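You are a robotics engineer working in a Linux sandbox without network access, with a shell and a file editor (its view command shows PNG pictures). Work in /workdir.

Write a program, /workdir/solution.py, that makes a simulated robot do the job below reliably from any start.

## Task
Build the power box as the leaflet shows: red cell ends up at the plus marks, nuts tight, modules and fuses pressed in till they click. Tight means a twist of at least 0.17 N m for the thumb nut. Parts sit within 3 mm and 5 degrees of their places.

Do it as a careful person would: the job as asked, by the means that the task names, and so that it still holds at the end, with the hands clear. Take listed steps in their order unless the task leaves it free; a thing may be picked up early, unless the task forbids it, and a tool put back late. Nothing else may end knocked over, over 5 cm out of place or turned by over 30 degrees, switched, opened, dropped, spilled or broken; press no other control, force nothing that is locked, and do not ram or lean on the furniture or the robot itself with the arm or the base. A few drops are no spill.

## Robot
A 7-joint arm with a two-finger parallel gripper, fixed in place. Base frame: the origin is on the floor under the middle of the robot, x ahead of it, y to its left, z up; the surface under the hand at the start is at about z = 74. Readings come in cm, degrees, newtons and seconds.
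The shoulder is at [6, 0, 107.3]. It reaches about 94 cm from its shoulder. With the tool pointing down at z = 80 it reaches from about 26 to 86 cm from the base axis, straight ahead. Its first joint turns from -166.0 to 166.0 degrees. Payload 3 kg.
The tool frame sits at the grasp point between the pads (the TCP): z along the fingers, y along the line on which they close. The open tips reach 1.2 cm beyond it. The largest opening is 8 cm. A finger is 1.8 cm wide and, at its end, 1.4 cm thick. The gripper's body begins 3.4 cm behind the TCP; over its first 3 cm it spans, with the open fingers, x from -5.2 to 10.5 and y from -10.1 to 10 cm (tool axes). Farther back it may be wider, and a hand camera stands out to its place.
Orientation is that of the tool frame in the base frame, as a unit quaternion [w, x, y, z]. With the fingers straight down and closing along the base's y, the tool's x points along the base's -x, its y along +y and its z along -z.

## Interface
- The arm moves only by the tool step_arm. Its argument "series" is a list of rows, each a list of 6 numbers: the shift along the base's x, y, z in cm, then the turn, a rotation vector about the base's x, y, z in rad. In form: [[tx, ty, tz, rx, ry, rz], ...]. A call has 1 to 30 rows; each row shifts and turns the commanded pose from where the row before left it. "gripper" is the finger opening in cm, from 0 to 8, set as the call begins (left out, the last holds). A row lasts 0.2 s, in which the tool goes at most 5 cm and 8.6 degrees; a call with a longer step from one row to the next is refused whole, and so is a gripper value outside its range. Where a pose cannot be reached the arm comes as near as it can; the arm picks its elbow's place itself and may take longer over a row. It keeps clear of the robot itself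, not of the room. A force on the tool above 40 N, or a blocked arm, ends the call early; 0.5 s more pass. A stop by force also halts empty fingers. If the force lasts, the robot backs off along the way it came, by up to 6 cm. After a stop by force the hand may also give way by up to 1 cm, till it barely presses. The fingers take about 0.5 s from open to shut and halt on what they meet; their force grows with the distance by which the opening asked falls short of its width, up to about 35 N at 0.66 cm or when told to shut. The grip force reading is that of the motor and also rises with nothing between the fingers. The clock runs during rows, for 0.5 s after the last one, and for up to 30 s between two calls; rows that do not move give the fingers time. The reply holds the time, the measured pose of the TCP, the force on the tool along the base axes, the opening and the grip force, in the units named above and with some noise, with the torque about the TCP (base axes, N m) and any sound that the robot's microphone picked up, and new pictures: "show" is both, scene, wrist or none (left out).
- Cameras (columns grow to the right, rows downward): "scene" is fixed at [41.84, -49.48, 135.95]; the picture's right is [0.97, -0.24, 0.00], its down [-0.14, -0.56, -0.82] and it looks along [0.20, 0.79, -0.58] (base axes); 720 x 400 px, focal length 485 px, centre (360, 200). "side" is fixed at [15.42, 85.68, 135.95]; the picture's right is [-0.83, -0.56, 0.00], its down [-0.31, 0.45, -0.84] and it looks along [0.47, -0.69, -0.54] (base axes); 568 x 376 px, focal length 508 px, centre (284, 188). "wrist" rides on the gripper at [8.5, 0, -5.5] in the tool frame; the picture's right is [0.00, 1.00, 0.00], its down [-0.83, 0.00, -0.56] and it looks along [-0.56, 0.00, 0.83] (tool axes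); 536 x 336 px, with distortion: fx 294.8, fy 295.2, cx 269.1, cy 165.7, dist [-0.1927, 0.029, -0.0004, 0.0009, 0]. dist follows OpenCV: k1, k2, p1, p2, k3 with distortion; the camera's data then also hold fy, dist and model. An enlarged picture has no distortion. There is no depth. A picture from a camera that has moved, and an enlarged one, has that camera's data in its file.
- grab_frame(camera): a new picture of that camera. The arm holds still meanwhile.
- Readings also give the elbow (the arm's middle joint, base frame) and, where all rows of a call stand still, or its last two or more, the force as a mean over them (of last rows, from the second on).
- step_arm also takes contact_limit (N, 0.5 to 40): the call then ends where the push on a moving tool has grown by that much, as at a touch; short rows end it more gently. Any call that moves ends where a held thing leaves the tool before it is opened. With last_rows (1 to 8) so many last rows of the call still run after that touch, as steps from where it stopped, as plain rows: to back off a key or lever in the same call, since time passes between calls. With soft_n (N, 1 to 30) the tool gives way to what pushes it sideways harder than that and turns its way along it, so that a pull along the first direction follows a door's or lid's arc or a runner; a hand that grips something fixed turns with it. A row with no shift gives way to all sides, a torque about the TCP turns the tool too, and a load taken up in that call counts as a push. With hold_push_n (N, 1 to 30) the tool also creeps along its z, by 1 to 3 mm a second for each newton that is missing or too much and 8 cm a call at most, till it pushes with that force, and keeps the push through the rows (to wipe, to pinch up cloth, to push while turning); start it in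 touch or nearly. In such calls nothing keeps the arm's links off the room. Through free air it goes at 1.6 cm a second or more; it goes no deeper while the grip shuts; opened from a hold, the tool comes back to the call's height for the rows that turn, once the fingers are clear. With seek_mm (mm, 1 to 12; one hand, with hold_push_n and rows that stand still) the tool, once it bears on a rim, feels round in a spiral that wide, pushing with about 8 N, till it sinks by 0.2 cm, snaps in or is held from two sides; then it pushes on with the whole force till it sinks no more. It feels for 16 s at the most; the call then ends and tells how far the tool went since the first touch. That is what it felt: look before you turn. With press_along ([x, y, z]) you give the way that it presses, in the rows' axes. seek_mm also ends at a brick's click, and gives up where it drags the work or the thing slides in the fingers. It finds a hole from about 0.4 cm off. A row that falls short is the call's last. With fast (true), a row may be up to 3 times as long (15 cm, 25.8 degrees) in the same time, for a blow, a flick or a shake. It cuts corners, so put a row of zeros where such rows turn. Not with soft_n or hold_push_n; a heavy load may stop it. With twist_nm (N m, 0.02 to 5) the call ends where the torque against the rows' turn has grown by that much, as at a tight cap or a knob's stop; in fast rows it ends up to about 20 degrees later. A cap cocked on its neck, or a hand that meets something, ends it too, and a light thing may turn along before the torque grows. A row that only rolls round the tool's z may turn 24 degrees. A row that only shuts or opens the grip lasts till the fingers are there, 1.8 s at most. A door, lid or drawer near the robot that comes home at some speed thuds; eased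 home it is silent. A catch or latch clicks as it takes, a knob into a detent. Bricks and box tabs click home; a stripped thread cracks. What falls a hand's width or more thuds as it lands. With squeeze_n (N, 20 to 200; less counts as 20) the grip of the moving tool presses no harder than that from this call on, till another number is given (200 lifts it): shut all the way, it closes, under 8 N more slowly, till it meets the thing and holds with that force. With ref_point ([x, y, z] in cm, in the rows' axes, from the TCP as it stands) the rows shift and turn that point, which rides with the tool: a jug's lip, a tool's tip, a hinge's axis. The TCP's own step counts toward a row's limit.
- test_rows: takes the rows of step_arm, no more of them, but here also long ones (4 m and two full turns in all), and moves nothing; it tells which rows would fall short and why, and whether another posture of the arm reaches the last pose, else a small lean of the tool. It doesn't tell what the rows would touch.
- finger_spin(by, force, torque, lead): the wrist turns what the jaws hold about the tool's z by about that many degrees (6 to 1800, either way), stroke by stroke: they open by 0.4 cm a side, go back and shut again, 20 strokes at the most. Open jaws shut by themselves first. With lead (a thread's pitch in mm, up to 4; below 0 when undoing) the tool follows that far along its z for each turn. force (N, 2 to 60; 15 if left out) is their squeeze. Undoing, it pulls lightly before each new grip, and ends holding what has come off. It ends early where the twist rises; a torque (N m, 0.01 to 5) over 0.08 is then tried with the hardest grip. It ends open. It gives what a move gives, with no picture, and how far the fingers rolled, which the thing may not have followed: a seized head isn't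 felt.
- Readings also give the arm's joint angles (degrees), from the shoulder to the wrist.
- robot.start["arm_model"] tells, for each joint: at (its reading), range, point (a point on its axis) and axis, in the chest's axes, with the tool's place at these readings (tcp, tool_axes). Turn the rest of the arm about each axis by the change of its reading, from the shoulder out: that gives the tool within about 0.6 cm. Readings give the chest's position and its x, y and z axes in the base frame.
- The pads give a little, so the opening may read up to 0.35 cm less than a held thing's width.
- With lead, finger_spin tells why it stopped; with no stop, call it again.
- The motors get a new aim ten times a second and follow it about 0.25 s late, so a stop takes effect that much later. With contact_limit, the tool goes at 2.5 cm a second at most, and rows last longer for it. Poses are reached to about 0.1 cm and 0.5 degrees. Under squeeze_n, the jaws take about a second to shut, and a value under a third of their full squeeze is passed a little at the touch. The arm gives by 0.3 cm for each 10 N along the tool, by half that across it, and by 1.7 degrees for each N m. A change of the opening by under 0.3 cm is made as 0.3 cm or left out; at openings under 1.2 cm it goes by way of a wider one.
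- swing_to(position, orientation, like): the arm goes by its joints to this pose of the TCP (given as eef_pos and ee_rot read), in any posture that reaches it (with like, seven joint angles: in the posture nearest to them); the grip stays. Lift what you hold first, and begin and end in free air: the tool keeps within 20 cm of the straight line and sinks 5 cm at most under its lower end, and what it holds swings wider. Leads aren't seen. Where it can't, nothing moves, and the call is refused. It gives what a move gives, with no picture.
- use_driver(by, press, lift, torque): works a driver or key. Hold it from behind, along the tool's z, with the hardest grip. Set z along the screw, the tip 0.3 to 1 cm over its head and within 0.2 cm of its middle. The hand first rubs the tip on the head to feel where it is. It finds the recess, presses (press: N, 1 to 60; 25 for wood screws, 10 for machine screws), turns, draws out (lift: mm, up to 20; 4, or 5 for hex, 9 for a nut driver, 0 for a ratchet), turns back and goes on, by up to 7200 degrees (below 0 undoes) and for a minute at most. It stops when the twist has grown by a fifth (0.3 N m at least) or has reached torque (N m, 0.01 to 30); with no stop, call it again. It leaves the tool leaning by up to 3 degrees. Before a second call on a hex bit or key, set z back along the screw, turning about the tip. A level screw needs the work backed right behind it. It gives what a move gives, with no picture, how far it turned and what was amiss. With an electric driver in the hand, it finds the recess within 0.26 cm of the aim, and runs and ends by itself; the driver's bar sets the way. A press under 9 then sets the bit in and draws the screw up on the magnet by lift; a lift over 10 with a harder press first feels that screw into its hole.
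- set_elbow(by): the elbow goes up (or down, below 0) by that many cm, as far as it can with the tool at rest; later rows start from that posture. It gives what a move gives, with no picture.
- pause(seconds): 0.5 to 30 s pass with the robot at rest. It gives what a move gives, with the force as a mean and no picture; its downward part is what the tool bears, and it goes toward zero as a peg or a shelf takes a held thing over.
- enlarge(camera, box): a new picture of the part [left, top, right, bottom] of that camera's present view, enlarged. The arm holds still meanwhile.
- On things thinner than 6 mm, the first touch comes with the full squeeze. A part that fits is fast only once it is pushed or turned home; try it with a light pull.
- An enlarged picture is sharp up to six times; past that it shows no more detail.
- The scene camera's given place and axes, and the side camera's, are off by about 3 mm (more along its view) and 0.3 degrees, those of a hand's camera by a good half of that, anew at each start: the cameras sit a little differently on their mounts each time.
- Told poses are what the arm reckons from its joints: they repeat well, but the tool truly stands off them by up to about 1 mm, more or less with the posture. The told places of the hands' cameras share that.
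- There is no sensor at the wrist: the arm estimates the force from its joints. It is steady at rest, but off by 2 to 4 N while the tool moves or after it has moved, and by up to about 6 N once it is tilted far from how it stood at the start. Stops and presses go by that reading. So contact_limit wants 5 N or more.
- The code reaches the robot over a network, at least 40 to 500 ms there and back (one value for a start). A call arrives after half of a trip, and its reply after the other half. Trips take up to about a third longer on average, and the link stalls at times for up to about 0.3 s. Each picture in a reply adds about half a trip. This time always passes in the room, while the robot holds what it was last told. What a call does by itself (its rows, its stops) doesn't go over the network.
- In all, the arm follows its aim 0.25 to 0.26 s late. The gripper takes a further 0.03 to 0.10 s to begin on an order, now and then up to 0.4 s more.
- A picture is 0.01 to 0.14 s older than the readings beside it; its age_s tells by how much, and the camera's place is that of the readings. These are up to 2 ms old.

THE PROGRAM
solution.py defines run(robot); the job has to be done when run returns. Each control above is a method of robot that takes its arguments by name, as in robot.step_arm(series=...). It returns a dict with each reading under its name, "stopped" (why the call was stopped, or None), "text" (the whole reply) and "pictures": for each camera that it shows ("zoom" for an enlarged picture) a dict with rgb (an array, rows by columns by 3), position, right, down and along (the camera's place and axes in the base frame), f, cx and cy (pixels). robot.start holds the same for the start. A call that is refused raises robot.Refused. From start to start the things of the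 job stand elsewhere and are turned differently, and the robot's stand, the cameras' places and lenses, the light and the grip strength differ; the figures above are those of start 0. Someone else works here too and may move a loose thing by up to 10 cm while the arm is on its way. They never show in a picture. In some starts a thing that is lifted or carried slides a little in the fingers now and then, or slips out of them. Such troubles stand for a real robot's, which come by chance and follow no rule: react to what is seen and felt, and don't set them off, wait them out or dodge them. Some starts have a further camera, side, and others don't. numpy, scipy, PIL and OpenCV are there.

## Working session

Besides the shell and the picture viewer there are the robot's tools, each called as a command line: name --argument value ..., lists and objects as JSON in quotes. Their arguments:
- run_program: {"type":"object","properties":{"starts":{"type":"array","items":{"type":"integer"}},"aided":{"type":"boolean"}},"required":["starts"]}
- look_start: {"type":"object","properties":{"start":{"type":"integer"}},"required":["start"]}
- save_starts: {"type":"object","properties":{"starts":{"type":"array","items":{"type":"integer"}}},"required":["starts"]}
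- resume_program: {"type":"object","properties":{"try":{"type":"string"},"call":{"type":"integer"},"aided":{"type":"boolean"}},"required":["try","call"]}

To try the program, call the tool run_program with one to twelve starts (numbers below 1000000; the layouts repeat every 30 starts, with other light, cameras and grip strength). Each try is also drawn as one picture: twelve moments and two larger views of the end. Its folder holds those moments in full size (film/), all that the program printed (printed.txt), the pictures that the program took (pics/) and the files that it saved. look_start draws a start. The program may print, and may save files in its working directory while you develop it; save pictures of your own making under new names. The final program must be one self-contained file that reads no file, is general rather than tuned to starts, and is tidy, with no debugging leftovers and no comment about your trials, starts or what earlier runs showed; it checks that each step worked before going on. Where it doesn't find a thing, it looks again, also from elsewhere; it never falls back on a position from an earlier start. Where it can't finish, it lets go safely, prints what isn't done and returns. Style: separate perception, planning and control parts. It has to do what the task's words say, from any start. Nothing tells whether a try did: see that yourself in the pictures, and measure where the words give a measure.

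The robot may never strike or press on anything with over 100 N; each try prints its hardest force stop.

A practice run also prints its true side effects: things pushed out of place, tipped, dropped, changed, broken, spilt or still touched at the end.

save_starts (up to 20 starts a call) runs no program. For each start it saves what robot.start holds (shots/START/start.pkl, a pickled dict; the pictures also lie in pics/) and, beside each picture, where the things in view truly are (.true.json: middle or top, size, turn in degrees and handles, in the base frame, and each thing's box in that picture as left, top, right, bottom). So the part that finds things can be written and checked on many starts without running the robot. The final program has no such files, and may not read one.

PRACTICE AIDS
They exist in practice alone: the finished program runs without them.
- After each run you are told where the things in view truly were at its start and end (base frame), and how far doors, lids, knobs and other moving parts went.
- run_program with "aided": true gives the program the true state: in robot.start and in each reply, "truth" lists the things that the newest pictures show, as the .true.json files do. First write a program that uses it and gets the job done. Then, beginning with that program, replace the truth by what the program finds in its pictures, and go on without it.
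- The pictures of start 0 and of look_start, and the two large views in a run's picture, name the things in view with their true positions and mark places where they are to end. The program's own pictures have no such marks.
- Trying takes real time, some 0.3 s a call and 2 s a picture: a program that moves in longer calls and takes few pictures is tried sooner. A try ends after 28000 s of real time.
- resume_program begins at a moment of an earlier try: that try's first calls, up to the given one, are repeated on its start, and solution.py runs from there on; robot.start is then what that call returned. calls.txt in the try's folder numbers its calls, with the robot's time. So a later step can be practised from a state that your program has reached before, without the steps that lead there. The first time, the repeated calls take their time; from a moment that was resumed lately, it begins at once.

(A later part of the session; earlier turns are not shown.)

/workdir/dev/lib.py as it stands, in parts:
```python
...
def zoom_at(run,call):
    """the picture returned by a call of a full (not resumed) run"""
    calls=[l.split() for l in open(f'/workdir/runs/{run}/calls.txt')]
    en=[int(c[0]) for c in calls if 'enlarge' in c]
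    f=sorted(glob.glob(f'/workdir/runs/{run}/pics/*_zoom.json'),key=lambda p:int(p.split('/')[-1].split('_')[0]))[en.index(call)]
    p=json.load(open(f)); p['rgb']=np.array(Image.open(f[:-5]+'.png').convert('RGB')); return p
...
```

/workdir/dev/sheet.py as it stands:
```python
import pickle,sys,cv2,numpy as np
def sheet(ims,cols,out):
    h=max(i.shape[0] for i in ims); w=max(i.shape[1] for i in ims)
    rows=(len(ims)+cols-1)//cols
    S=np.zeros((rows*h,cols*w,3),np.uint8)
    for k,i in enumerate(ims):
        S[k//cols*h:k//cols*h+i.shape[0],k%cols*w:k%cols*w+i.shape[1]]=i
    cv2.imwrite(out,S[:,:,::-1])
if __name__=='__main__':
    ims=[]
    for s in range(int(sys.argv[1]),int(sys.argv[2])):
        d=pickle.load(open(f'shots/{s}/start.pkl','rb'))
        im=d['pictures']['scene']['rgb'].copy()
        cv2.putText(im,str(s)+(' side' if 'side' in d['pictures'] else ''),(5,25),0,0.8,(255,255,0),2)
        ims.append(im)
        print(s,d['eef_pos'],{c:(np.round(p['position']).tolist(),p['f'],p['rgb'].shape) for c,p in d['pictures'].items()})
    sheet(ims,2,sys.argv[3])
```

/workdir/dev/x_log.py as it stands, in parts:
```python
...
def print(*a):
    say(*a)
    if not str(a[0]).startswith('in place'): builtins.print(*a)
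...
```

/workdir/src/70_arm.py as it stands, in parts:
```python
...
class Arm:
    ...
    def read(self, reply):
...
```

run_program --starts '[20,21,22,23,24,25,26,27,28,29]' --aided false

```text
start 20: the program ran to its end; ended at 4352 s after 1796 calls; force stops 0; side effects: none; picture: runs/063_start20/film.png
truly, at the start (base frame, cm): power box case middle [66.8, 5.7, 79.8], turned -83.0 degrees; battery cell middle [54.7, 25.7, 77.5], turned 7.0 degrees; battery cell middle [63.6, 25.1, 77.5], turned -85.0 degrees; battery cell middle [64.3, 32.6, 75.6], turned -110.0 degrees; battery cell middle [73.1, 26.8, 77.5], turned -25.0 degrees; copper link middle [80.2, 2.7, 74.6], turned -37.0 degrees; copper link middle [80.7, 15.2, 74.6], turned -4.0 degrees; clamp plate middle [38.5, 13.8, 74.5], turned -59.0 degrees; thumb nut middle [49.3, -1.2, 74.8], turned -117.0 degrees; thumb nut middle [50.0, 13.6, 74.8], turned 63.0 degrees; yellow fuse middle [66.8, -22.8, 74.4], turned 150.0 degrees; green fuse middle [63.4, -33.7, 74.4], turned 20.0 degrees; orange fuse middle [47.4, -9.0, 74.4], turned -96.0 degrees; usb module middle [76.7, -21.7, 76.0], turned -153.0 degrees; lamp module middle [62.8, -13.0, 76.0], turned 59.0 degrees; fuse holder middle [51.7, -10.7, 75.1], turned -86.0 degrees
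truly, at the end (base frame, cm): power box case middle [64.0, 7.6, 79.8], turned 131.0 degrees; battery cell middle [64.3, 3.9, 79.0], turned -163.0 degrees; battery cell middle [67.9, -0.3, 79.0], turned 119.0 degrees; battery cell middle [67.7, 6.8, 79.0], turned 11.0 degrees; battery cell middle [71.4, 2.7, 79.0], turned -179.0 degrees; copper link middle [69.6, 1.0, 83.1], turned 130.0 degrees; copper link middle [65.9, 5.3, 83.1], turned 131.0 degrees; clamp plate middle [67.8, 3.3, 84.3], turned 131.0 degrees; thumb nut middle [65.8, -31.8, 74.8], turned 150.0 degrees; thumb nut middle [69.6, 1.1, 85.6], turned -139.0 degrees; yellow fuse middle [66.8, -22.8, 74.4], turned 150.0 degrees; green fuse middle [63.4, -33.7, 74.4], turned 20.0 degrees; orange fuse middle [47.4, -9.0, 74.4], turned -96.0 degrees; usb module middle [76.7, -21.7, 76.0], turned -153.0 degrees; lamp module middle [62.8, -13.0, 76.0], turned 59.0 degrees
in place: a cell with its red end up
in place: a cell with its red end down
in place: a cell with its red end down
in place: a cell with its red end up
in place: a copper link
in place: a copper link
in place: the clamp plate
in place: a thumb nut
setback: the case is not where it was
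setback: the case is nowhere to be seen
setback: the case is nowhere to be seen
setback: the case is nowhere to be seen
setback: the case is nowhere to be seen
setback: the case is nowhere to be seen
setback: the case is nowhere to be seen
setback: the case is nowhere to be seen
setback: the case is nowhere to be seen
setback: the case is nowhere to be seen
setback: the case is nowhere to be seen
setback: the case is nowhere to be seen
setback: the case is nowhere to be seen
setback: the case is nowhere to be seen
setback: the case is nowhere to be seen
setback: the case is nowhere to be seen
setback: the case is nowhere to be seen
setback: the case is nowhere to be seen
setback: the case is nowhere to be seen
setback: the case is nowhere to be seen
setback: the case is nowhere to be seen
setback: the case is nowhere to be seen
setback: the case is nowhere to be seen
setback: the case is nowhere to be seen
setback: the case is nowhere to be seen
setback: the case is nowhere to be seen
setback: the case is nowhere to be seen
setback: the case is nowhere to be seen
setback: the case is nowhere to be seen
setback: the case is nowhere to be seen
setback: the case is nowhere to be seen
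setback: the case is nowhere to be seen
setback: the case is nowhere to be seen
setback: the case is nowhere to be seen
setback: the case is nowhere to be seen
setback: the case is nowhere to be seen
setback: the case is nowhere to be seen
stopping: gave up on a thumb nut
not done: a thumb nut, the usb module, the lamp module, the yellow fuse, the green fuse, the orange fuse

start 21: the program ran to its end; ended at 1522 s after 598 calls; force stops 0; side effects: none; picture: runs/063_start21/film.png
truly, at the start (base frame, cm): 
truly, at the end (base frame, cm): power box case middle [70.2, 11.7, 79.8], turned -98.0 degrees; battery cell middle [69.1, 20.6, 79.0], turned 17.0 degrees; battery cell middle [68.3, 15.1, 79.0], turned 145.0 degrees; battery cell middle [73.7, 20.0, 79.0], turned 143.0 degrees; battery cell middle [72.9, 14.4, 79.0], turned -2.0 degrees; copper link middle [70.6, 14.7, 83.1], turned -98.0 degrees; copper link middle [71.4, 20.2, 83.1], turned -97.0 degrees; clamp plate middle [71.1, 17.5, 84.3], turned -98.0 degrees; thumb nut middle [70.6, 14.7, 85.6], turned -11.0 degrees; thumb nut middle [71.4, 20.3, 85.6], turned 111.0 degrees; yellow fuse middle [66.4, 9.4, 78.2], turned -97.0 degrees; green fuse middle [65.9, 6.0, 78.2], turned -97.0 degrees; orange fuse middle [65.5, 2.5, 78.2], turned 82.0 degrees; usb module middle [72.7, 7.7, 77.5], turned -97.0 degrees; lamp module middle [72.0, 2.3, 77.6], turned 159.0 degrees; power box leaflet middle [93.4, 3.4, 87.3], turned -95.0 degrees
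in place: a cell with its red end down
in place: a cell with its red end down
in place: a cell with its red end up
in place: a cell with its red end up
in place: a copper link
setback: the copper link slipped out of the fingers
in place: a copper link
in place: the clamp plate
setback: the thumb nut slipped out of the fingers
in place: a thumb nut
in place: a thumb nut
in place: the lamp module
in place: the usb module
in place: the yellow fuse
setback: the orange fuse slipped out of the fingers
in place: the orange fuse
in place: the green fuse
the power box is built

start 22: the program ran to its end; ended at 1195 s after 474 calls; force stops 1, the hardest at 44 N; side effects: none; picture: runs/063_start22/film.png
truly, at the start (base frame, cm): 
truly, at the end (base frame, cm): power box case middle [74.2, 2.6, 79.8], turned -94.0 degrees; battery cell middle [72.5, 11.3, 79.0], turned 4.0 degrees; battery cell middle [77.1, 11.0, 79.0], turned -60.0 degrees; battery cell middle [72.1, 5.8, 79.0], turned -148.0 degrees; battery cell middle [76.7, 5.4, 79.0], turned -27.0 degrees; copper link middle [74.4, 5.5, 83.1], turned -93.0 degrees; copper link middle [74.8, 11.2, 83.1], turned -93.0 degrees; clamp plate middle [74.6, 8.3, 84.3], turned -94.0 degrees; thumb nut middle [74.7, 11.2, 85.6], turned 72.0 degrees; thumb nut middle [74.4, 5.6, 85.6], turned 32.0 degrees; yellow fuse middle [70.5, 0.0, 78.2], turned -94.0 degrees; green fuse middle [70.3, -3.5, 78.2], turned 87.0 degrees; orange fuse middle [70.1, -7.0, 78.2], turned -93.0 degrees; usb module middle [76.9, -1.3, 77.5], turned -93.0 degrees; lamp module middle [76.6, -6.7, 77.5], turned 175.0 degrees; fuse holder middle [73.0, -18.5, 75.1], turned -90.0 degrees
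in place: a cell with its red end down
in place: a cell with its red end up
in place: a cell with its red end down
in place: a cell with its red end up
in place: a copper link
in place: a copper link
in place: the clamp plate
in place: a thumb nut
in place: a thumb nut
in place: the lamp module
in place: the usb module
in place: the orange fuse
in place: the yellow fuse
in place: the green fuse
the power box is built

start 23: the simulator could not run this start; take another

start 24: the program ran to its end; ended at 1201 s after 445 calls; force stops 0; side effects: none; picture: runs/063_start24/film.png
truly, at the start (base frame, cm): power box case middle [70.9, 11.3, 79.8], turned 2.0 degrees; battery cell middle [57.0, 32.6, 77.5], turned -22.0 degrees; battery cell middle [67.1, 30.5, 75.6], turned 29.0 degrees; battery cell middle [58.5, 41.2, 75.6], turned -96.0 degrees; battery cell middle [76.6, 42.0, 77.5], turned -19.0 degrees; copper link middle [82.2, 28.7, 74.6], turned -28.0 degrees; copper link middle [42.4, 13.1, 74.6], turned -138.0 degrees; clamp plate middle [44.7, -0.3, 74.5], turned 114.0 degrees; thumb nut middle [60.3, 24.1, 74.8], turned -128.0 degrees; thumb nut middle [50.5, 27.2, 74.8], turned 156.0 degrees; yellow fuse middle [75.6, -1.3, 74.4], turned -110.0 degrees; green fuse middle [76.9, -15.8, 74.4], turned -58.0 degrees; orange fuse middle [69.7, 0.0, 74.4], turned -142.0 degrees; usb module middle [78.5, -9.5, 76.0], turned 107.0 degrees; lamp module middle [72.3, -7.5, 76.0], turned -94.0 degrees
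truly, at the end (base frame, cm): power box case middle [70.9, 11.3, 79.8], turned 1.0 degrees; battery cell middle [62.4, 8.7, 79.0], turned -50.0 degrees; battery cell middle [62.3, 13.4, 79.0], turned -74.0 degrees; battery cell middle [68.0, 9.0, 79.0], turned 152.0 degrees; battery cell middle [67.8, 13.5, 79.0], turned -77.0 degrees; copper link middle [62.4, 11.1, 83.1], turned 2.0 degrees; copper link middle [67.9, 11.2, 83.1], turned -178.0 degrees; clamp plate middle [65.1, 11.1, 84.3], turned -178.0 degrees; thumb nut middle [62.3, 11.1, 85.6], turned 73.0 degrees; thumb nut middle [67.9, 11.2, 85.6], turned 160.0 degrees; yellow fuse middle [73.8, 7.9, 78.2], turned -178.0 degrees; green fuse middle [77.3, 8.0, 78.2], turned 2.0 degrees; orange fuse middle [80.8, 8.1, 78.2], turned -179.0 degrees; usb module middle [74.5, 14.4, 77.5], turned 1.0 degrees; lamp module middle [79.9, 14.5, 77.5], turned -77.0 degrees; power box leaflet middle [97.9, 17.4, 87.3], turned -91.0 degrees
in place: a cell with its red end down
in place: a cell with its red end down
in place: a cell with its red end up
in place: a cell with its red end up
in place: a copper link
in place: a copper link
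in place: the clamp plate
in place: a thumb nut
in place: a thumb nut
in place: the lamp module
in place: the usb module
in place: the orange fuse
in place: the yellow fuse
in place: the green fuse
the power box is built

start 25: the program ran to its end; ended at 1211 s after 440 calls; force stops 0; side effects: none; picture: runs/063_start25/film.png
truly, at the start (base frame, cm): power box case middle [66.0, 5.0, 79.8], turned -90.0 degrees; battery cell middle [54.5, 19.9, 77.5], turned 14.0 degrees; battery cell middle [73.3, 21.8, 75.6], turned 20.0 degrees; battery cell middle [63.9, 23.4, 75.6], turned 96.0 degrees; battery cell middle [70.8, 31.0, 77.5], turned 6.0 degrees; copper link middle [64.6, 41.5, 74.6], turned -129.0 degrees; copper link middle [42.7, 19.8, 74.6], turned 29.0 degrees; clamp plate middle [47.5, 30.5, 74.5], turned 138.0 degrees; thumb nut middle [42.0, 8.5, 74.8], turned 16.0 degrees; thumb nut middle [53.3, 2.5, 74.8], turned 60.0 degrees; yellow fuse middle [52.7, -14.7, 76.1], turned -113.0 degrees; green fuse middle [63.3, -31.2, 74.4], turned -88.0 degrees; orange fuse middle [54.2, -6.8, 74.4], turned 6.0 degrees; usb module middle [56.6, -33.4, 76.0], turned 3.0 degrees; lamp module middle [64.8, -14.9, 76.0], turned -175.0 degrees
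truly, at the end (base frame, cm): power box case middle [66.0, 5.0, 79.8], turned -90.0 degrees; battery cell middle [63.7, 13.5, 79.0], turned -2.0 degrees; battery cell middle [63.8, 7.9, 79.0], turned 137.0 degrees; battery cell middle [68.4, 13.5, 79.0], turned 61.0 degrees; battery cell middle [68.3, 7.9, 79.0], turned -9.0 degrees; copper link middle [66.1, 8.1, 83.1], turned -91.0 degrees; copper link middle [66.1, 13.5, 83.1], turned 90.0 degrees; clamp plate middle [66.0, 10.8, 84.3], turned 90.0 degrees; thumb nut middle [66.0, 8.0, 85.6], turned 21.0 degrees; thumb nut middle [66.0, 13.6, 85.6], turned -58.0 degrees; yellow fuse middle [62.5, 2.2, 78.2], turned -90.0 degrees; green fuse middle [62.5, -1.3, 78.2], turned -90.0 degrees; orange fuse middle [62.5, -4.8, 78.2], turned -90.0 degrees; usb module middle [69.0, 1.3, 77.5], turned -88.0 degrees; lamp module middle [69.0, -4.1, 77.5], turned -160.0 degrees; fuse holder middle [52.7, -14.7, 75.1], turned -113.0 degrees
in place: a cell with its red end down
in place: a cell with its red end down
in place: a cell with its red end up
in place: a cell with its red end up
in place: a copper link
in place: a copper link
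in place: the clamp plate
in place: a thumb nut
in place: a thumb nut
in place: the lamp module
in place: the usb module
in place: the yellow fuse
in place: the orange fuse
in place: the green fuse
the power box is built

start 26: the program ran to its end; ended at 1083 s after 418 calls; force stops 0; side effects: none; picture: runs/063_start26/film.png
truly, at the start (base frame, cm): power box case middle [55.2, 47.1, 79.8], turned -46.0 degrees; battery cell middle [45.7, 65.0, 77.5], turned 45.0 degrees; battery cell middle [58.1, 68.6, 75.6], turned -75.0 degrees; battery cell middle [37.1, 56.6, 75.6], turned -113.0 degrees; battery cell middle [49.0, 70.0, 77.5], turned 30.0 degrees; copper link middle [34.6, 72.0, 74.6], turned 107.0 degrees; copper link middle [25.8, 54.5, 74.6], turned -177.0 degrees; clamp plate middle [48.8, 31.9, 74.5], turned -157.0 degrees; thumb nut middle [39.7, 34.8, 74.8], turned 90.0 degrees; thumb nut middle [34.1, 50.8, 74.8], turned -57.0 degrees; yellow fuse middle [64.7, 24.8, 76.1], turned -68.0 degrees; green fuse middle [73.3, 18.4, 74.4], turned 36.0 degrees; orange fuse middle [63.2, 28.5, 76.1], turned -68.0 degrees; usb module middle [71.6, 33.5, 76.0], turned -179.0 degrees; lamp module middle [74.1, 54.0, 76.0], turned -173.0 degrees
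truly, at the end (base frame, cm): power box case middle [55.3, 47.0, 79.8], turned -46.0 degrees; battery cell middle [47.6, 51.6, 79.0], turned 44.0 degrees; battery cell middle [51.5, 47.7, 79.0], turned 175.0 degrees; battery cell middle [50.9, 54.8, 79.0], turned -166.0 degrees; battery cell middle [54.9, 50.8, 79.0], turned -106.0 degrees; copper link middle [53.2, 49.3, 83.1], turned 134.0 degrees; copper link middle [49.2, 53.2, 83.1], turned 134.0 degrees; clamp plate middle [51.3, 51.2, 84.3], turned -46.0 degrees; thumb nut middle [49.3, 53.2, 85.6], turned 53.0 degrees; thumb nut middle [53.2, 49.2, 85.6], turned -145.0 degrees; yellow fuse middle [54.7, 42.6, 78.2], turned -46.0 degrees; green fuse middle [57.2, 40.1, 78.2], turned -45.0 degrees; orange fuse middle [59.6, 37.6, 78.2], turned -46.0 degrees; usb module middle [60.0, 46.5, 77.5], turned -46.0 degrees; lamp module middle [63.8, 42.6, 77.6], turned -173.0 degrees; fuse holder middle [64.7, 24.8, 75.1], turned -68.0 degrees
in place: a cell with its red end down
in place: a cell with its red end down
in place: a cell with its red end up
in place: a cell with its red end up
in place: a copper link
in place: a copper link
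in place: the clamp plate
in place: a thumb nut
in place: a thumb nut
in place: the lamp module
in place: the usb module
in place: the orange fuse
setback: the hand cannot get at the yellow fuse
in place: the yellow fuse
in place: the green fuse
the power box is built

start 27: the program ran to its end; ended at 1022 s after 393 calls; force stops 0; side effects: none; picture: runs/063_start27/film.png
truly, at the start (base frame, cm): power box case middle [64.0, 7.3, 79.8], turned -87.0 degrees; battery cell middle [77.1, 17.3, 77.5], turned 22.0 degrees; battery cell middle [79.7, 24.8, 77.5], turned -62.0 degrees; battery cell middle [54.8, 38.3, 75.6], turned -155.0 degrees; battery cell middle [63.0, 32.7, 77.5], turned -37.0 degrees; copper link middle [78.9, 3.7, 74.6], turned 94.0 degrees; copper link middle [41.6, 19.2, 74.6], turned -72.0 degrees; clamp plate middle [46.3, -5.3, 74.5], turned 150.0 degrees; thumb nut middle [50.4, 13.7, 74.8], turned -151.0 degrees; thumb nut middle [41.4, 4.3, 74.8], turned -89.0 degrees; yellow fuse middle [63.4, -13.8, 76.1], turned -86.0 degrees; green fuse middle [56.0, -16.5, 74.4], turned -13.0 degrees; orange fuse middle [48.4, 2.2, 74.4], turned 91.0 degrees; usb module middle [65.7, -24.9, 76.0], turned 53.0 degrees; lamp module middle [76.7, -11.7, 76.0], turned -74.0 degrees; fuse holder middle [63.4, -13.8, 75.1], turned -86.0 degrees
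truly, at the end (base frame, cm): power box case middle [64.1, 7.3, 79.8], turned -86.0 degrees; battery cell middle [61.2, 15.7, 79.0], turned 26.0 degrees; battery cell middle [65.8, 16.0, 79.0], turned -58.0 degrees; battery cell middle [61.6, 10.2, 79.0], turned 124.0 degrees; battery cell middle [66.2, 10.5, 79.0], turned -49.0 degrees; copper link middle [63.5, 15.8, 83.1], turned 93.0 degrees; copper link middle [63.9, 10.3, 83.1], turned -87.0 degrees; clamp plate middle [63.7, 13.1, 84.3], turned 94.0 degrees; thumb nut middle [63.5, 15.9, 85.6], turned 82.0 degrees; thumb nut middle [63.9, 10.3, 85.6], turned -73.0 degrees; yellow fuse middle [60.7, 4.3, 78.2], turned -87.0 degrees; green fuse middle [61.0, 0.8, 78.2], turned -87.0 degrees; orange fuse middle [61.2, -2.7, 78.3], turned 93.0 degrees; usb module middle [67.3, 3.8, 77.6], turned -86.0 degrees; lamp module middle [67.6, -1.6, 77.5], turned -69.0 degrees; fuse holder middle [63.4, -13.8, 75.1], turned -86.0 degrees
in place: a cell with its red end down
in place: a cell with its red end up
in place: a cell with its red end down
in place: a cell with its red end up
in place: a copper link
in place: a copper link
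in place: the clamp plate
in place: a thumb nut
in place: a thumb nut
in place: the lamp module
in place: the usb module
in place: the yellow fuse
in place: the orange fuse
in place: the green fuse
the power box is built

start 28: the program ran to its end; ended at 1296 s after 506 calls; force stops 0; side effects: none; picture: runs/063_start28/film.png
truly, at the start (base frame, cm): 
truly, at the end (base frame, cm): power box case middle [64.1, 14.0, 79.8], turned -90.0 degrees; battery cell middle [61.8, 22.6, 79.0], turned 23.0 degrees; battery cell middle [61.9, 17.1, 79.0], turned -57.0 degrees; battery cell middle [66.5, 22.5, 79.0], turned 130.0 degrees; battery cell middle [66.4, 17.0, 79.0], turned -37.0 degrees; copper link middle [64.2, 22.6, 83.1], turned 90.0 degrees; copper link middle [64.2, 17.0, 83.1], turned 90.0 degrees; clamp plate middle [64.1, 19.8, 84.3], turned 90.0 degrees; thumb nut middle [64.1, 17.0, 85.6], turned 149.0 degrees; thumb nut middle [64.2, 22.6, 85.6], turned -81.0 degrees; yellow fuse middle [60.6, 11.2, 78.2], turned -90.0 degrees; green fuse middle [60.6, 7.7, 78.2], turned -90.0 degrees; orange fuse middle [60.6, 4.2, 78.2], turned 90.0 degrees; usb module middle [67.1, 10.3, 77.5], turned -90.0 degrees; lamp module middle [67.1, 4.9, 77.5], turned 29.0 degrees; fuse holder middle [63.0, -8.5, 75.1], turned -90.0 degrees
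in place: a cell with its red end down
in place: a cell with its red end down
in place: a cell with its red end up
in place: a cell with its red end up
in place: a copper link
in place: a copper link
in place: the clamp plate
in place: a thumb nut
in place: a thumb nut
in place: the lamp module
in place: the usb module
in place: the orange fuse
in place: the yellow fuse
setback: the green fuse is not where it was
in place: the green fuse
the power box is built

start 29: the program ran to its end; ended at 1231 s after 421 calls; force stops 0; side effects: none; picture: runs/063_start29/film.png
truly, at the start (base frame, cm): 
truly, at the end (base frame, cm): power box case middle [66.2, -2.4, 79.8], turned 178.0 degrees; battery cell middle [74.8, -0.5, 79.0], turned -25.0 degrees; battery cell middle [74.8, -5.0, 79.0], turned -57.0 degrees; battery cell middle [69.3, -0.2, 79.0], turned 140.0 degrees; battery cell middle [69.1, -4.8, 79.0], turned 7.0 degrees; copper link middle [74.8, -2.8, 83.1], turned 178.0 degrees; copper link middle [69.2, -2.5, 83.1], turned 177.0 degrees; clamp plate middle [71.9, -2.7, 84.3], turned 178.0 degrees; thumb nut middle [69.2, -2.5, 85.6], turned -98.0 degrees; thumb nut middle [74.8, -2.7, 85.6], turned -162.0 degrees; yellow fuse middle [63.5, 1.2, 78.2], turned 178.0 degrees; green fuse middle [60.0, 1.3, 78.2], turned 178.0 degrees; orange fuse middle [56.5, 1.4, 78.2], turned 178.0 degrees; usb module middle [62.4, -5.3, 77.5], turned 178.0 degrees; lamp module middle [57.0, -5.1, 77.5], turned -73.0 degrees; fuse holder middle [56.1, -18.3, 75.1], turned -96.0 degrees
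in place: a cell with its red end down
in place: a cell with its red end down
in place: a cell with its red end up
in place: a cell with its red end up
setback: the copper link is not where it was
in place: a copper link
in place: a copper link
in place: the clamp plate
in place: a thumb nut
in place: a thumb nut
in place: the lamp module
in place: the usb module
in place: the yellow fuse
in place: the orange fuse
in place: the green fuse
the power box is built
```

```bash
cd /workdir && grep -n "finger_spin" runs/063_start20/calls.txt | cut -d: -f2 | tr '\n' ';'; echo; n=$(grep "finger_spin" runs/063_start20/calls.txt | tail -1 | cut -d' ' -f1); sed -n "$((n)),$((n+32))p" runs/063_start20/calls.txt | tr '\n' ';'; ls runs/063_start20 runs/063_start20/film
```

```text
164 374.1 s finger_spin;165 433.7 s finger_spin;166 467.6 s finger_spin;167 479.7 s finger_spin;
167 479.7 s finger_spin;168 480.8 s step_arm;169 480.9 s enlarge;170 482.1 s step_arm;171 483.5 s swing_to;172 483.6 s enlarge;173 484.0 s enlarge;174 488.7 s swing_to;175 494.4 s step_arm;176 494.5 s enlarge;177 496.6 s step_arm;178 498.4 s step_arm;179 499.9 s step_arm;180 503.5 s step_arm;181 503.6 s enlarge;182 505.6 s step_arm;183 522.8 s step_arm;184 524.0 s step_arm;185 524.2 s enlarge;186 526.0 s step_arm;187 530.2 s swing_to;188 530.3 s enlarge;189 537.5 s swing_to;190 537.6 s enlarge;191 544.4 s swing_to;192 544.5 s enlarge;193 551.3 s swing_to;194 551.4 s enlarge;195 558.0 s swing_to;196 558.1 s enlarge;197 561.1 s swing_to;198 561.2 s enlarge;199 571.7 s swing_to;runs/063_start20:
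calls.txt
film
film.png
pics
printed.txt
solution.py

runs/063_start20/film:
00_0s.png
01_80s.png
02_138s.png
03_285s.png
04_738s.png
05_1151s.png
06_1426s.png
07_1955s.png
08_2675s.png
09_3468s.png
10_3848s.png
11_4352s.png
```

View /workdir/runs/063_start20/film.png

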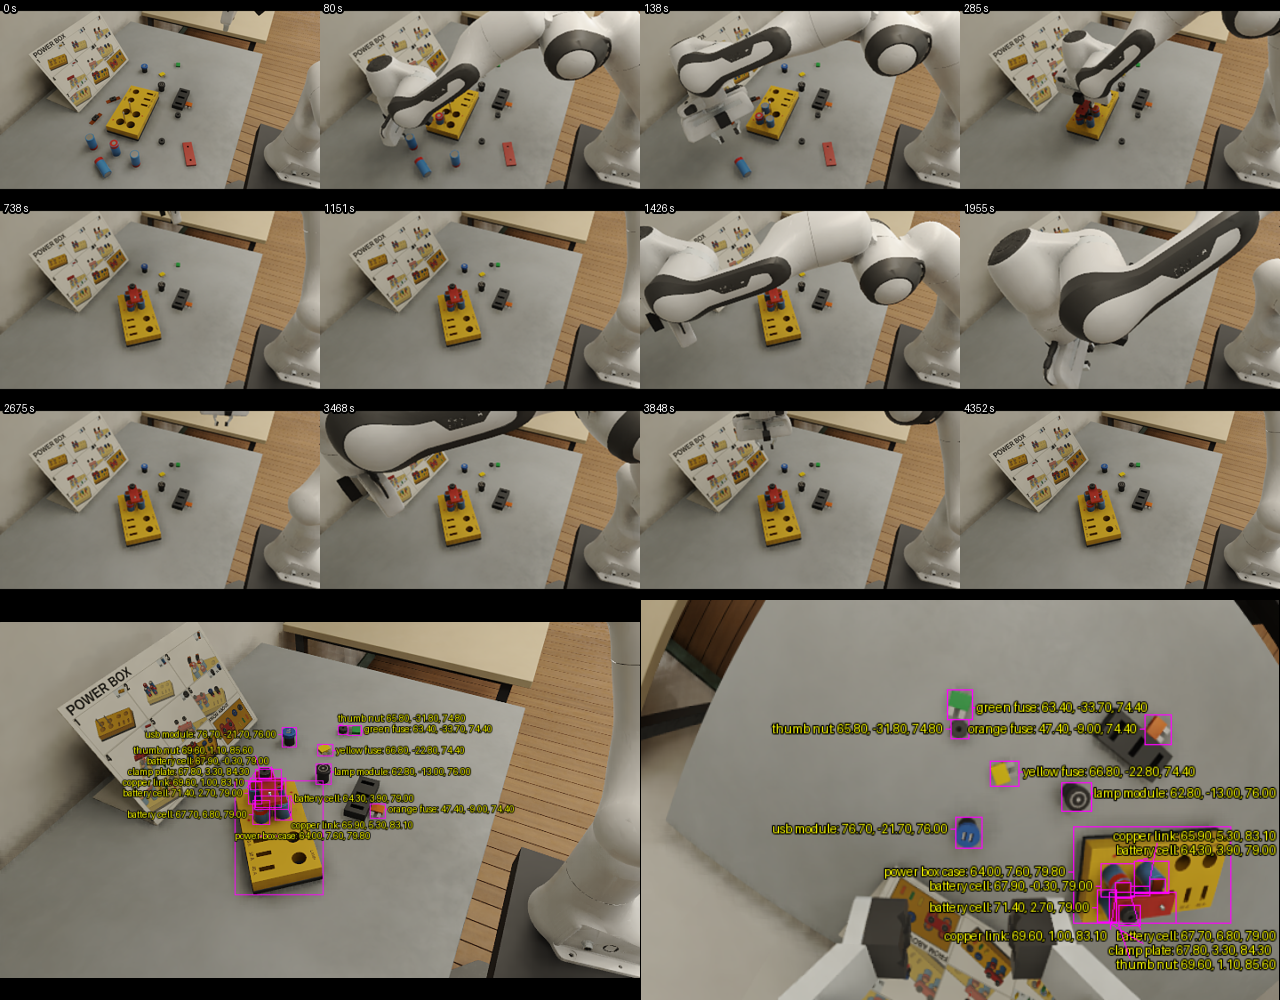

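```bash
cd /workdir && python3 - <<'EOF'
exec(open('/workdir/dev/lib.py').read())
ims=[Image.fromarray(zoom_at('063_start20',c)['rgb']) for c in (181,185)]
S=Image.new('RGB',(sum(i.width for i in ims),max(i.height for i in ims))); S.paste(ims[0],(0,0)); S.paste(ims[1],(ims[0].width,0)); S.save('/workdir/view/a.png')
EOF
```

```text
(no output)
```

View /workdir/view/a.png

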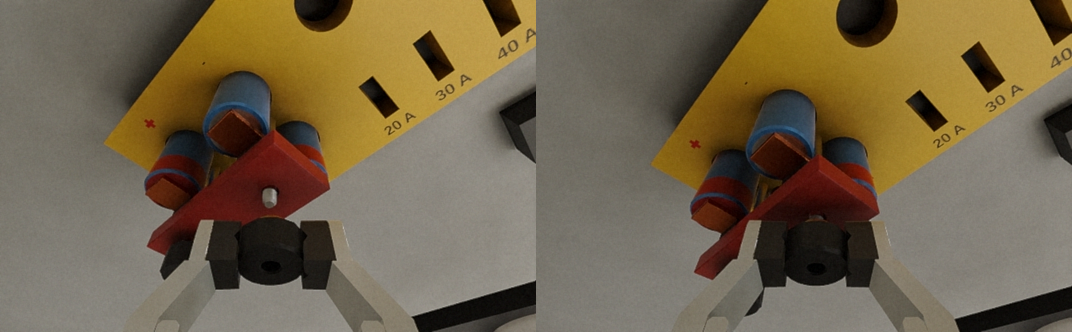

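```bash
cd /workdir && cat > dev/probe_head.py <<'EOF'
import numpy as np
S=[0.0]*6
def tools(robot):
    def show(tag,r):
        print(tag,np.round(r['eef_pos'],2),np.round(r['ft_force'],1),r['finger_gap'],[l[:90] for l in r['text'].splitlines() if not l.startswith(('time','eef','ee_','ft_','torque','finger_gap','gripper_f','joint','elbow','chest','mean'))])
    def pic():
        z=robot.enlarge(camera='wrist',box=[178,150,358,263]); t=[t for t in z.get('truth',[]) if t['name'] in('thumb nut','power box case')]
        print('   ',[(x['name'][:5],np.round(x['centre'],2).tolist(),x['tilt'],x['yaw']) for x in t])
    return show,pic
EOF
cp dev/probe_head.py solution.py; cat >> solution.py <<'EOF'
def run(robot):
    show,pic=tools(robot); show('start',robot.start); pic()
    show('seek',robot.step_arm(series=[S]*3,hold_push_n=8,seek_mm=4,press_along=[0,0,-1])); pic()
    for i in range(4):
        show('up',robot.step_arm(series=[[0,0,0.3,0,0,0],S,S])); pic()
EOF
```

```text
(no output)
```

resume_program --try "063_start20" --call 182 --aided true

```text
start 20: the program ran to its end; ended at 529 s after 11 calls; force stops 0; side effects: pb nut0 is still touched; picture: runs/064_start20/film.png
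truly, at the start (base frame, cm): power box case middle [66.8, 5.7, 79.8], turned -83.0 degrees; battery cell middle [54.7, 25.7, 77.5], turned 7.0 degrees; battery cell middle [63.6, 25.1, 77.5], turned -85.0 degrees; battery cell middle [64.3, 32.6, 75.6], turned -110.0 degrees; battery cell middle [73.1, 26.8, 77.5], turned -25.0 degrees; copper link middle [80.2, 2.7, 74.6], turned -37.0 degrees; copper link middle [80.7, 15.2, 74.6], turned -4.0 degrees; clamp plate middle [38.5, 13.8, 74.5], turned -59.0 degrees; thumb nut middle [49.3, -1.2, 74.8], turned -117.0 degrees; thumb nut middle [50.0, 13.6, 74.8], turned 63.0 degrees; yellow fuse middle [66.8, -22.8, 74.4], turned 150.0 degrees; green fuse middle [63.4, -33.7, 74.4], turned 20.0 degrees; orange fuse middle [47.4, -9.0, 74.4], turned -96.0 degrees; usb module middle [76.7, -21.7, 76.0], turned -153.0 degrees; lamp module middle [62.8, -13.0, 76.0], turned 59.0 degrees; fuse holder middle [51.7, -10.7, 75.1], turned -86.0 degrees
truly, at the end (base frame, cm): power box case middle [66.6, 5.6, 79.8], turned -83.0 degrees; battery cell middle [68.6, 8.9, 79.0], turned -16.0 degrees; battery cell middle [67.8, 14.4, 79.0], turned -94.0 degrees; battery cell middle [64.0, 8.3, 79.0], turned 157.0 degrees; battery cell middle [63.3, 13.8, 79.0], turned -33.0 degrees; copper link middle [65.6, 14.2, 83.1], turned -83.0 degrees; copper link middle [66.3, 8.6, 83.1], turned -83.0 degrees; clamp plate middle [65.9, 11.4, 84.3], turned -83.0 degrees; thumb nut middle [66.2, 8.0, 87.0], turned -105.0 degrees; thumb nut middle [65.6, 14.2, 85.6], turned 7.0 degrees; yellow fuse middle [66.8, -22.8, 74.4], turned 150.0 degrees; green fuse middle [63.4, -33.7, 74.4], turned 20.0 degrees; orange fuse middle [47.4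, -9.0, 74.4], turned -96.0 degrees; usb module middle [76.7, -21.7, 76.0], turned -153.0 degrees; lamp module middle [62.8, -13.0, 76.0], turned 59.0 degrees; fuse holder middle [51.7, -10.7, 75.1], turned -86.0 degrees
start [66.53  8.64 87.01] [-0.1 -0.6  2. ] 2.18 ['stopped in row 6: the force on the tool changed by as much as was asked; the commanded pos']
    [('power', [66.8, 5.8, 79.8], 0, -83.0), ('thumb', [66.4, 8.8, 86.4], 2, -103.0), ('thumb', [65.8, 14.3, 85.6], 0, 7.0)]
seek [66.56  8.61 86.83] [ 4.2 13.7  7.3] 2.17 ['the tool went since the first touch: [0.0, -0.01, -0.02]']
    [('power', [66.8, 5.8, 79.8], 0, -83.0), ('thumb', [66.4, 8.8, 86.2], 0, -105.0), ('thumb', [65.7, 14.3, 85.6], 0, 7.0)]
up [66.55  8.59 86.83] [ 6.2 12.9  1.1] 2.17 []
    [('power', [66.8, 5.8, 79.8], 0, -83.0), ('thumb', [66.4, 8.7, 86.2], 0, -105.0), ('thumb', [65.7, 14.3, 85.6], 0, 7.0)]
up [66.42  8.4  86.89] [ 2.6 11.3 -2. ] 2.17 []
    [('power', [66.6, 5.6, 79.8], 0, -83.0), ('thumb', [66.3, 8.6, 86.3], 0, -105.0), ('thumb', [65.6, 14.2, 85.6], 0, 7.0)]
up [66.32  7.89 87.26] [-0.7  0.3 -0.4] 2.17 []
    [('power', [66.6, 5.6, 79.8], 0, -83.0), ('thumb', [66.2, 8.0, 86.7], 0, -105.0), ('thumb', [65.6, 14.2, 85.6], 0, 7.0)]
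up [66.3   7.89 87.55] [-0.7 -0.4 -1.1] 2.17 []
    [('power', [66.6, 5.6, 79.8], 0, -83.0), ('thumb', [66.2, 8.0, 87.0], 0, -105.0), ('thumb', [65.6, 14.2, 85.6], 0, 7.0)]
```

```bash
cd /workdir && grep -hE "ease_in (False|True calls [3-9])" runs/0[3-5]*/log.txt | cut -c1-100 | head -20; cp dev/probe_head.py solution.py; cat >> solution.py <<'EOF'
def run(robot):
    show,pic=tools(robot); show('start',robot.start); pic()
    for radius in (0.15,0.3):
        angles = np.radians(np.arange(0, 361, 30))
        ring = radius * np.c_[np.cos(angles), np.sin(angles)]
        steps = np.diff(np.vstack([(0, 0), ring, (0, 0)]), axis=0)
        show('stir',robot.step_arm(series=[S]*3+[list(map(float,np.r_[s,0,0,0,0])) for s in steps],hold_push_n=8)); pic()
    show('roll',robot.step_arm(series=[S]*3+[[0,0,0,0,0,-np.radians(10)]]*6,hold_push_n=6)); pic()
    show('spin',robot.finger_spin(by=200,force=15,torque=0.35,lead=1.0)); pic()
EOF
```

```text
[116 213s]  ease_in True calls 3 [0.06, -0.03, -0.02] [-0.6, 0.3, 1.7]
[132 252s]  ease_in True calls 3 [-0.0, -0.07, -0.01] [-0.1, 0.6, 0.0]
[161 304s]  ease_in True calls 3 [-0.13, -0.07, -0.02] [0.0, 0.6, -0.4]
[163 384s]  ease_in True calls 3 [0.01, -0.03, -0.04] [-1.6, 1.5, 1.3]
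[146 294s]  ease_in True calls 3 [-0.04, -0.06, -0.01] [0.5, 0.9, -0.5]
[99 210s]  ease_in False calls 3 [-0.09, -0.02, -0.7] [-1.2, -0.9, 0.2]
[134 288s]  ease_in True calls 3 [0.03, 0.17, -0.03] [0.0, -0.9, 1.2]
[148 320s]  ease_in True calls 3 [0.05, 0.02, -0.03] [0.7, -2.2, 0.3]
[201 472s]  ease_in True calls 3 [0.02, 0.02, -0.08] [-1.3, 1.6, -0.2]
[149 351s]  ease_in True calls 3 [0.05, -0.02, -0.04] [-0.2, -0.9, 2.3]
[191 452s]  ease_in True calls 3 [0.01, 0.04, -0.08] [-1.3, -0.8, 2.0]
[114 259s]  ease_in True calls 3 [0.01, 0.08, -0.03] [-0.3, -1.9, 5.4]
[146 331s]  ease_in True calls 3 [0.01, -0.03, -0.1] [0.8, 0.6, 0.4]
[162 306s]  ease_in True calls 3 [0.05, -0.08, -0.03] [-0.9, 0.9, 2.3]
[149 302s]  ease_in True calls 3 [-0.06, -0.05, -0.12] [-0.1, -1.2, 2.2]
[137 301s]  ease_in True calls 3 [-0.02, 0.21, -0.66] [-0.2, -11.0, 5.1]
[112 254s]  ease_in True calls 3 [0.09, 0.09, -0.09] [-1.6, 0.1, 0.7]
[133 259s]  ease_in True calls 3 [-0.02, -0.11, 0.03] [0.2, 0.8, 1.1]
[165 320s]  ease_in True calls 3 [-0.05, 0.02, 0.0] [-0.7, 0.0, 2.1]
[162 299s]  ease_in True calls 3 [0.12, -0.07, -0.15] [-1.0, -1.7, 1.3]
```

resume_program --try "053_start1339" --call 207 --aided true

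```text
start 1339: the program ran to its end; ended at 465 s after 9 calls; force stops 0; side effects: none; picture: runs/065_start1339/film.png
truly, at the start (base frame, cm): power box case middle [67.0, 25.4, 79.8], turned -90.0 degrees; battery cell middle [71.4, 43.5, 77.5], turned 22.0 degrees; battery cell middle [78.9, 43.5, 75.6], turned 24.0 degrees; battery cell middle [51.5, 51.3, 75.6], turned 135.0 degrees; battery cell middle [65.8, 46.1, 77.5], turned -4.0 degrees; copper link middle [45.5, 31.7, 74.6], turned -7.0 degrees; copper link middle [81.3, 20.6, 74.6], turned -6.0 degrees; clamp plate middle [53.1, 22.1, 74.5], turned -84.0 degrees; thumb nut middle [50.7, 38.0, 74.8], turned -63.0 degrees; thumb nut middle [53.4, 32.0, 74.8], turned 77.0 degrees; yellow fuse middle [70.2, 3.4, 74.4], turned -118.0 degrees; green fuse middle [66.7, -3.6, 76.1], turned -80.0 degrees; orange fuse middle [66.3, 8.6, 74.4], turned -38.0 degrees; usb module middle [77.9, 2.5, 76.0], turned 16.0 degrees; lamp module middle [81.2, 10.1, 76.0], turned -43.0 degrees
truly, at the end (base frame, cm): power box case middle [67.0, 25.4, 79.8], turned -90.0 degrees; battery cell middle [64.7, 34.0, 79.0], turned 23.0 degrees; battery cell middle [69.3, 34.0, 79.0], turned 162.0 degrees; battery cell middle [64.7, 28.4, 79.0], turned -45.0 degrees; battery cell middle [69.4, 28.4, 79.0], turned -18.0 degrees; copper link middle [67.1, 28.3, 83.1], turned -90.0 degrees; copper link middle [67.0, 34.1, 83.1], turned 90.0 degrees; clamp plate middle [67.1, 31.2, 84.3], turned -90.0 degrees; thumb nut middle [50.7, 38.0, 74.8], turned -63.0 degrees; thumb nut middle [67.0, 34.0, 86.2], turned 164.0 degrees; yellow fuse middle [70.2, 3.4, 74.4], turned -118.0 degrees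; green fuse middle [66.7, -3.6, 76.1], turned -80.0 degrees; orange fuse middle [66.3, 8.6, 74.4], turned -38.0 degrees; usb module middle [77.9, 2.5, 76.0], turned 16.0 degrees; lamp module middle [81.2, 10.1, 76.0], turned -43.0 degrees; power box leaflet middle [97.0, 20.7, 87.3], turned -92.0 degrees
start [67.04 33.99 87.07] [-0.3  0.1 -1.4] 2.3 ['stopped in row 7: the force on the tool changed by as much as was asked; the commanded pos']
    [('power', [67.0, 25.4, 79.8], 0, -90.0), ('thumb', [50.7, 38.0, 74.8], 0, -63.0), ('thumb', [66.6, 33.9, 86.5], 9, 96.0)]
stir [67.11 33.99 86.75] [0.4 0.3 5.5] 2.34 []
    [('power', [67.0, 25.4, 79.8], 0, -90.0), ('thumb', [50.7, 38.0, 74.8], 0, -63.0), ('thumb', [67.0, 34.0, 86.2], 0, 64.0)]
stir [67.11 33.99 86.75] [-0.3  0.   7.5] 2.34 []
    [('power', [67.0, 25.4, 79.8], 0, -90.0), ('thumb', [50.7, 38.0, 74.8], 0, -63.0), ('thumb', [67.0, 34.0, 86.2], 0, 64.0)]
roll [67.08 33.88 86.75] [-1.2 -2.7  6. ] 2.34 []
    [('power', [67.0, 25.4, 79.8], 0, -90.0), ('thumb', [50.7, 38.0, 74.8], 0, -63.0), ('thumb', [67.0, 34.0, 86.2], 0, 4.0)]
spin [66.99 33.94 86.68] [ 0.6  1.1 -0.1] 3.65 ['fingers rolled: 200.0', 'strokes: 2']
    [('power', [67.0, 25.4, 79.8], 0, -90.0), ('thumb', [50.7, 38.0, 74.8], 0, -63.0), ('thumb', [67.0, 34.0, 86.2], 0, 164.0)]
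```

resume_program --try "063_start20" --call 182 --aided true

```text
start 20: the program ran to its end; ended at 526 s after 9 calls; force stops 0; side effects: none; picture: runs/066_start20/film.png
truly, at the start (base frame, cm): power box case middle [66.8, 5.7, 79.8], turned -83.0 degrees; battery cell middle [54.7, 25.7, 77.5], turned 7.0 degrees; battery cell middle [63.6, 25.1, 77.5], turned -85.0 degrees; battery cell middle [64.3, 32.6, 75.6], turned -110.0 degrees; battery cell middle [73.1, 26.8, 77.5], turned -25.0 degrees; copper link middle [80.2, 2.7, 74.6], turned -37.0 degrees; copper link middle [80.7, 15.2, 74.6], turned -4.0 degrees; clamp plate middle [38.5, 13.8, 74.5], turned -59.0 degrees; thumb nut middle [49.3, -1.2, 74.8], turned -117.0 degrees; thumb nut middle [50.0, 13.6, 74.8], turned 63.0 degrees; yellow fuse middle [66.8, -22.8, 74.4], turned 150.0 degrees; green fuse middle [63.4, -33.7, 74.4], turned 20.0 degrees; orange fuse middle [47.4, -9.0, 74.4], turned -96.0 degrees; usb module middle [76.7, -21.7, 76.0], turned -153.0 degrees; lamp module middle [62.8, -13.0, 76.0], turned 59.0 degrees; fuse holder middle [51.7, -10.7, 75.1], turned -86.0 degrees
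truly, at the end (base frame, cm): power box case middle [66.8, 5.8, 79.8], turned -83.0 degrees; battery cell middle [68.7, 9.1, 79.0], turned -16.0 degrees; battery cell middle [68.0, 14.6, 79.0], turned -94.0 degrees; battery cell middle [64.2, 8.5, 79.0], turned 157.0 degrees; battery cell middle [63.4, 14.0, 79.0], turned -33.0 degrees; copper link middle [65.8, 14.4, 83.1], turned -83.0 degrees; copper link middle [66.5, 8.8, 83.1], turned -83.0 degrees; clamp plate middle [66.1, 11.5, 84.3], turned -83.0 degrees; thumb nut middle [66.4, 8.8, 86.2], turned -5.0 degrees; thumb nut middle [65.8, 14.3, 85.6], turned 7.0 degrees; yellow fuse middle [66.8, -22.8, 74.4], turned 150.0 degrees; green fuse middle [63.4, -33.7, 74.4], turned 20.0 degrees; orange fuse middle [47.4, -9.0, 74.4], turned -96.0 degrees; usb module middle [76.7, -21.7, 76.0], turned -153.0 degrees; lamp module middle [62.8, -13.0, 76.0], turned 59.0 degrees; fuse holder middle [51.7, -10.7, 75.1], turned -86.0 degrees
start [66.53  8.64 87.01] [-0.1 -0.6  2. ] 2.18 ['stopped in row 6: the force on the tool changed by as much as was asked; the commanded pos']
    [('power', [66.8, 5.8, 79.8], 0, -83.0), ('thumb', [66.4, 8.8, 86.4], 2, -103.0), ('thumb', [65.8, 14.3, 85.6], 0, 7.0)]
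stir [66.57  8.62 86.84] [-1.9 -1.7  5.9] 2.17 []
    [('power', [66.8, 5.8, 79.8], 0, -83.0), ('thumb', [66.4, 8.8, 86.2], 0, -104.0), ('thumb', [65.7, 14.3, 85.6], 0, 7.0)]
stir [66.57  8.62 86.84] [-2.5 -1.8  6.2] 2.17 []
    [('power', [66.8, 5.8, 79.8], 0, -83.0), ('thumb', [66.4, 8.8, 86.2], 0, -105.0), ('thumb', [65.8, 14.3, 85.6], 0, 7.0)]
roll [66.38  8.56 86.81] [-7.8 -2.2  7.8] 2.17 []
    [('power', [66.8, 5.8, 79.8], 0, -83.0), ('thumb', [66.4, 8.8, 86.2], 0, -165.0), ('thumb', [65.8, 14.3, 85.6], 0, 7.0)]
spin [66.62  8.94 86.54] [-0.4  0.4  1.1] 3.49 ['fingers rolled: 200.0', 'strokes: 2']
    [('power', [66.8, 5.8, 79.8], 0, -83.0), ('thumb', [66.4, 8.8, 86.2], 0, -5.0), ('thumb', [65.8, 14.3, 85.6], 0, 7.0)]
```

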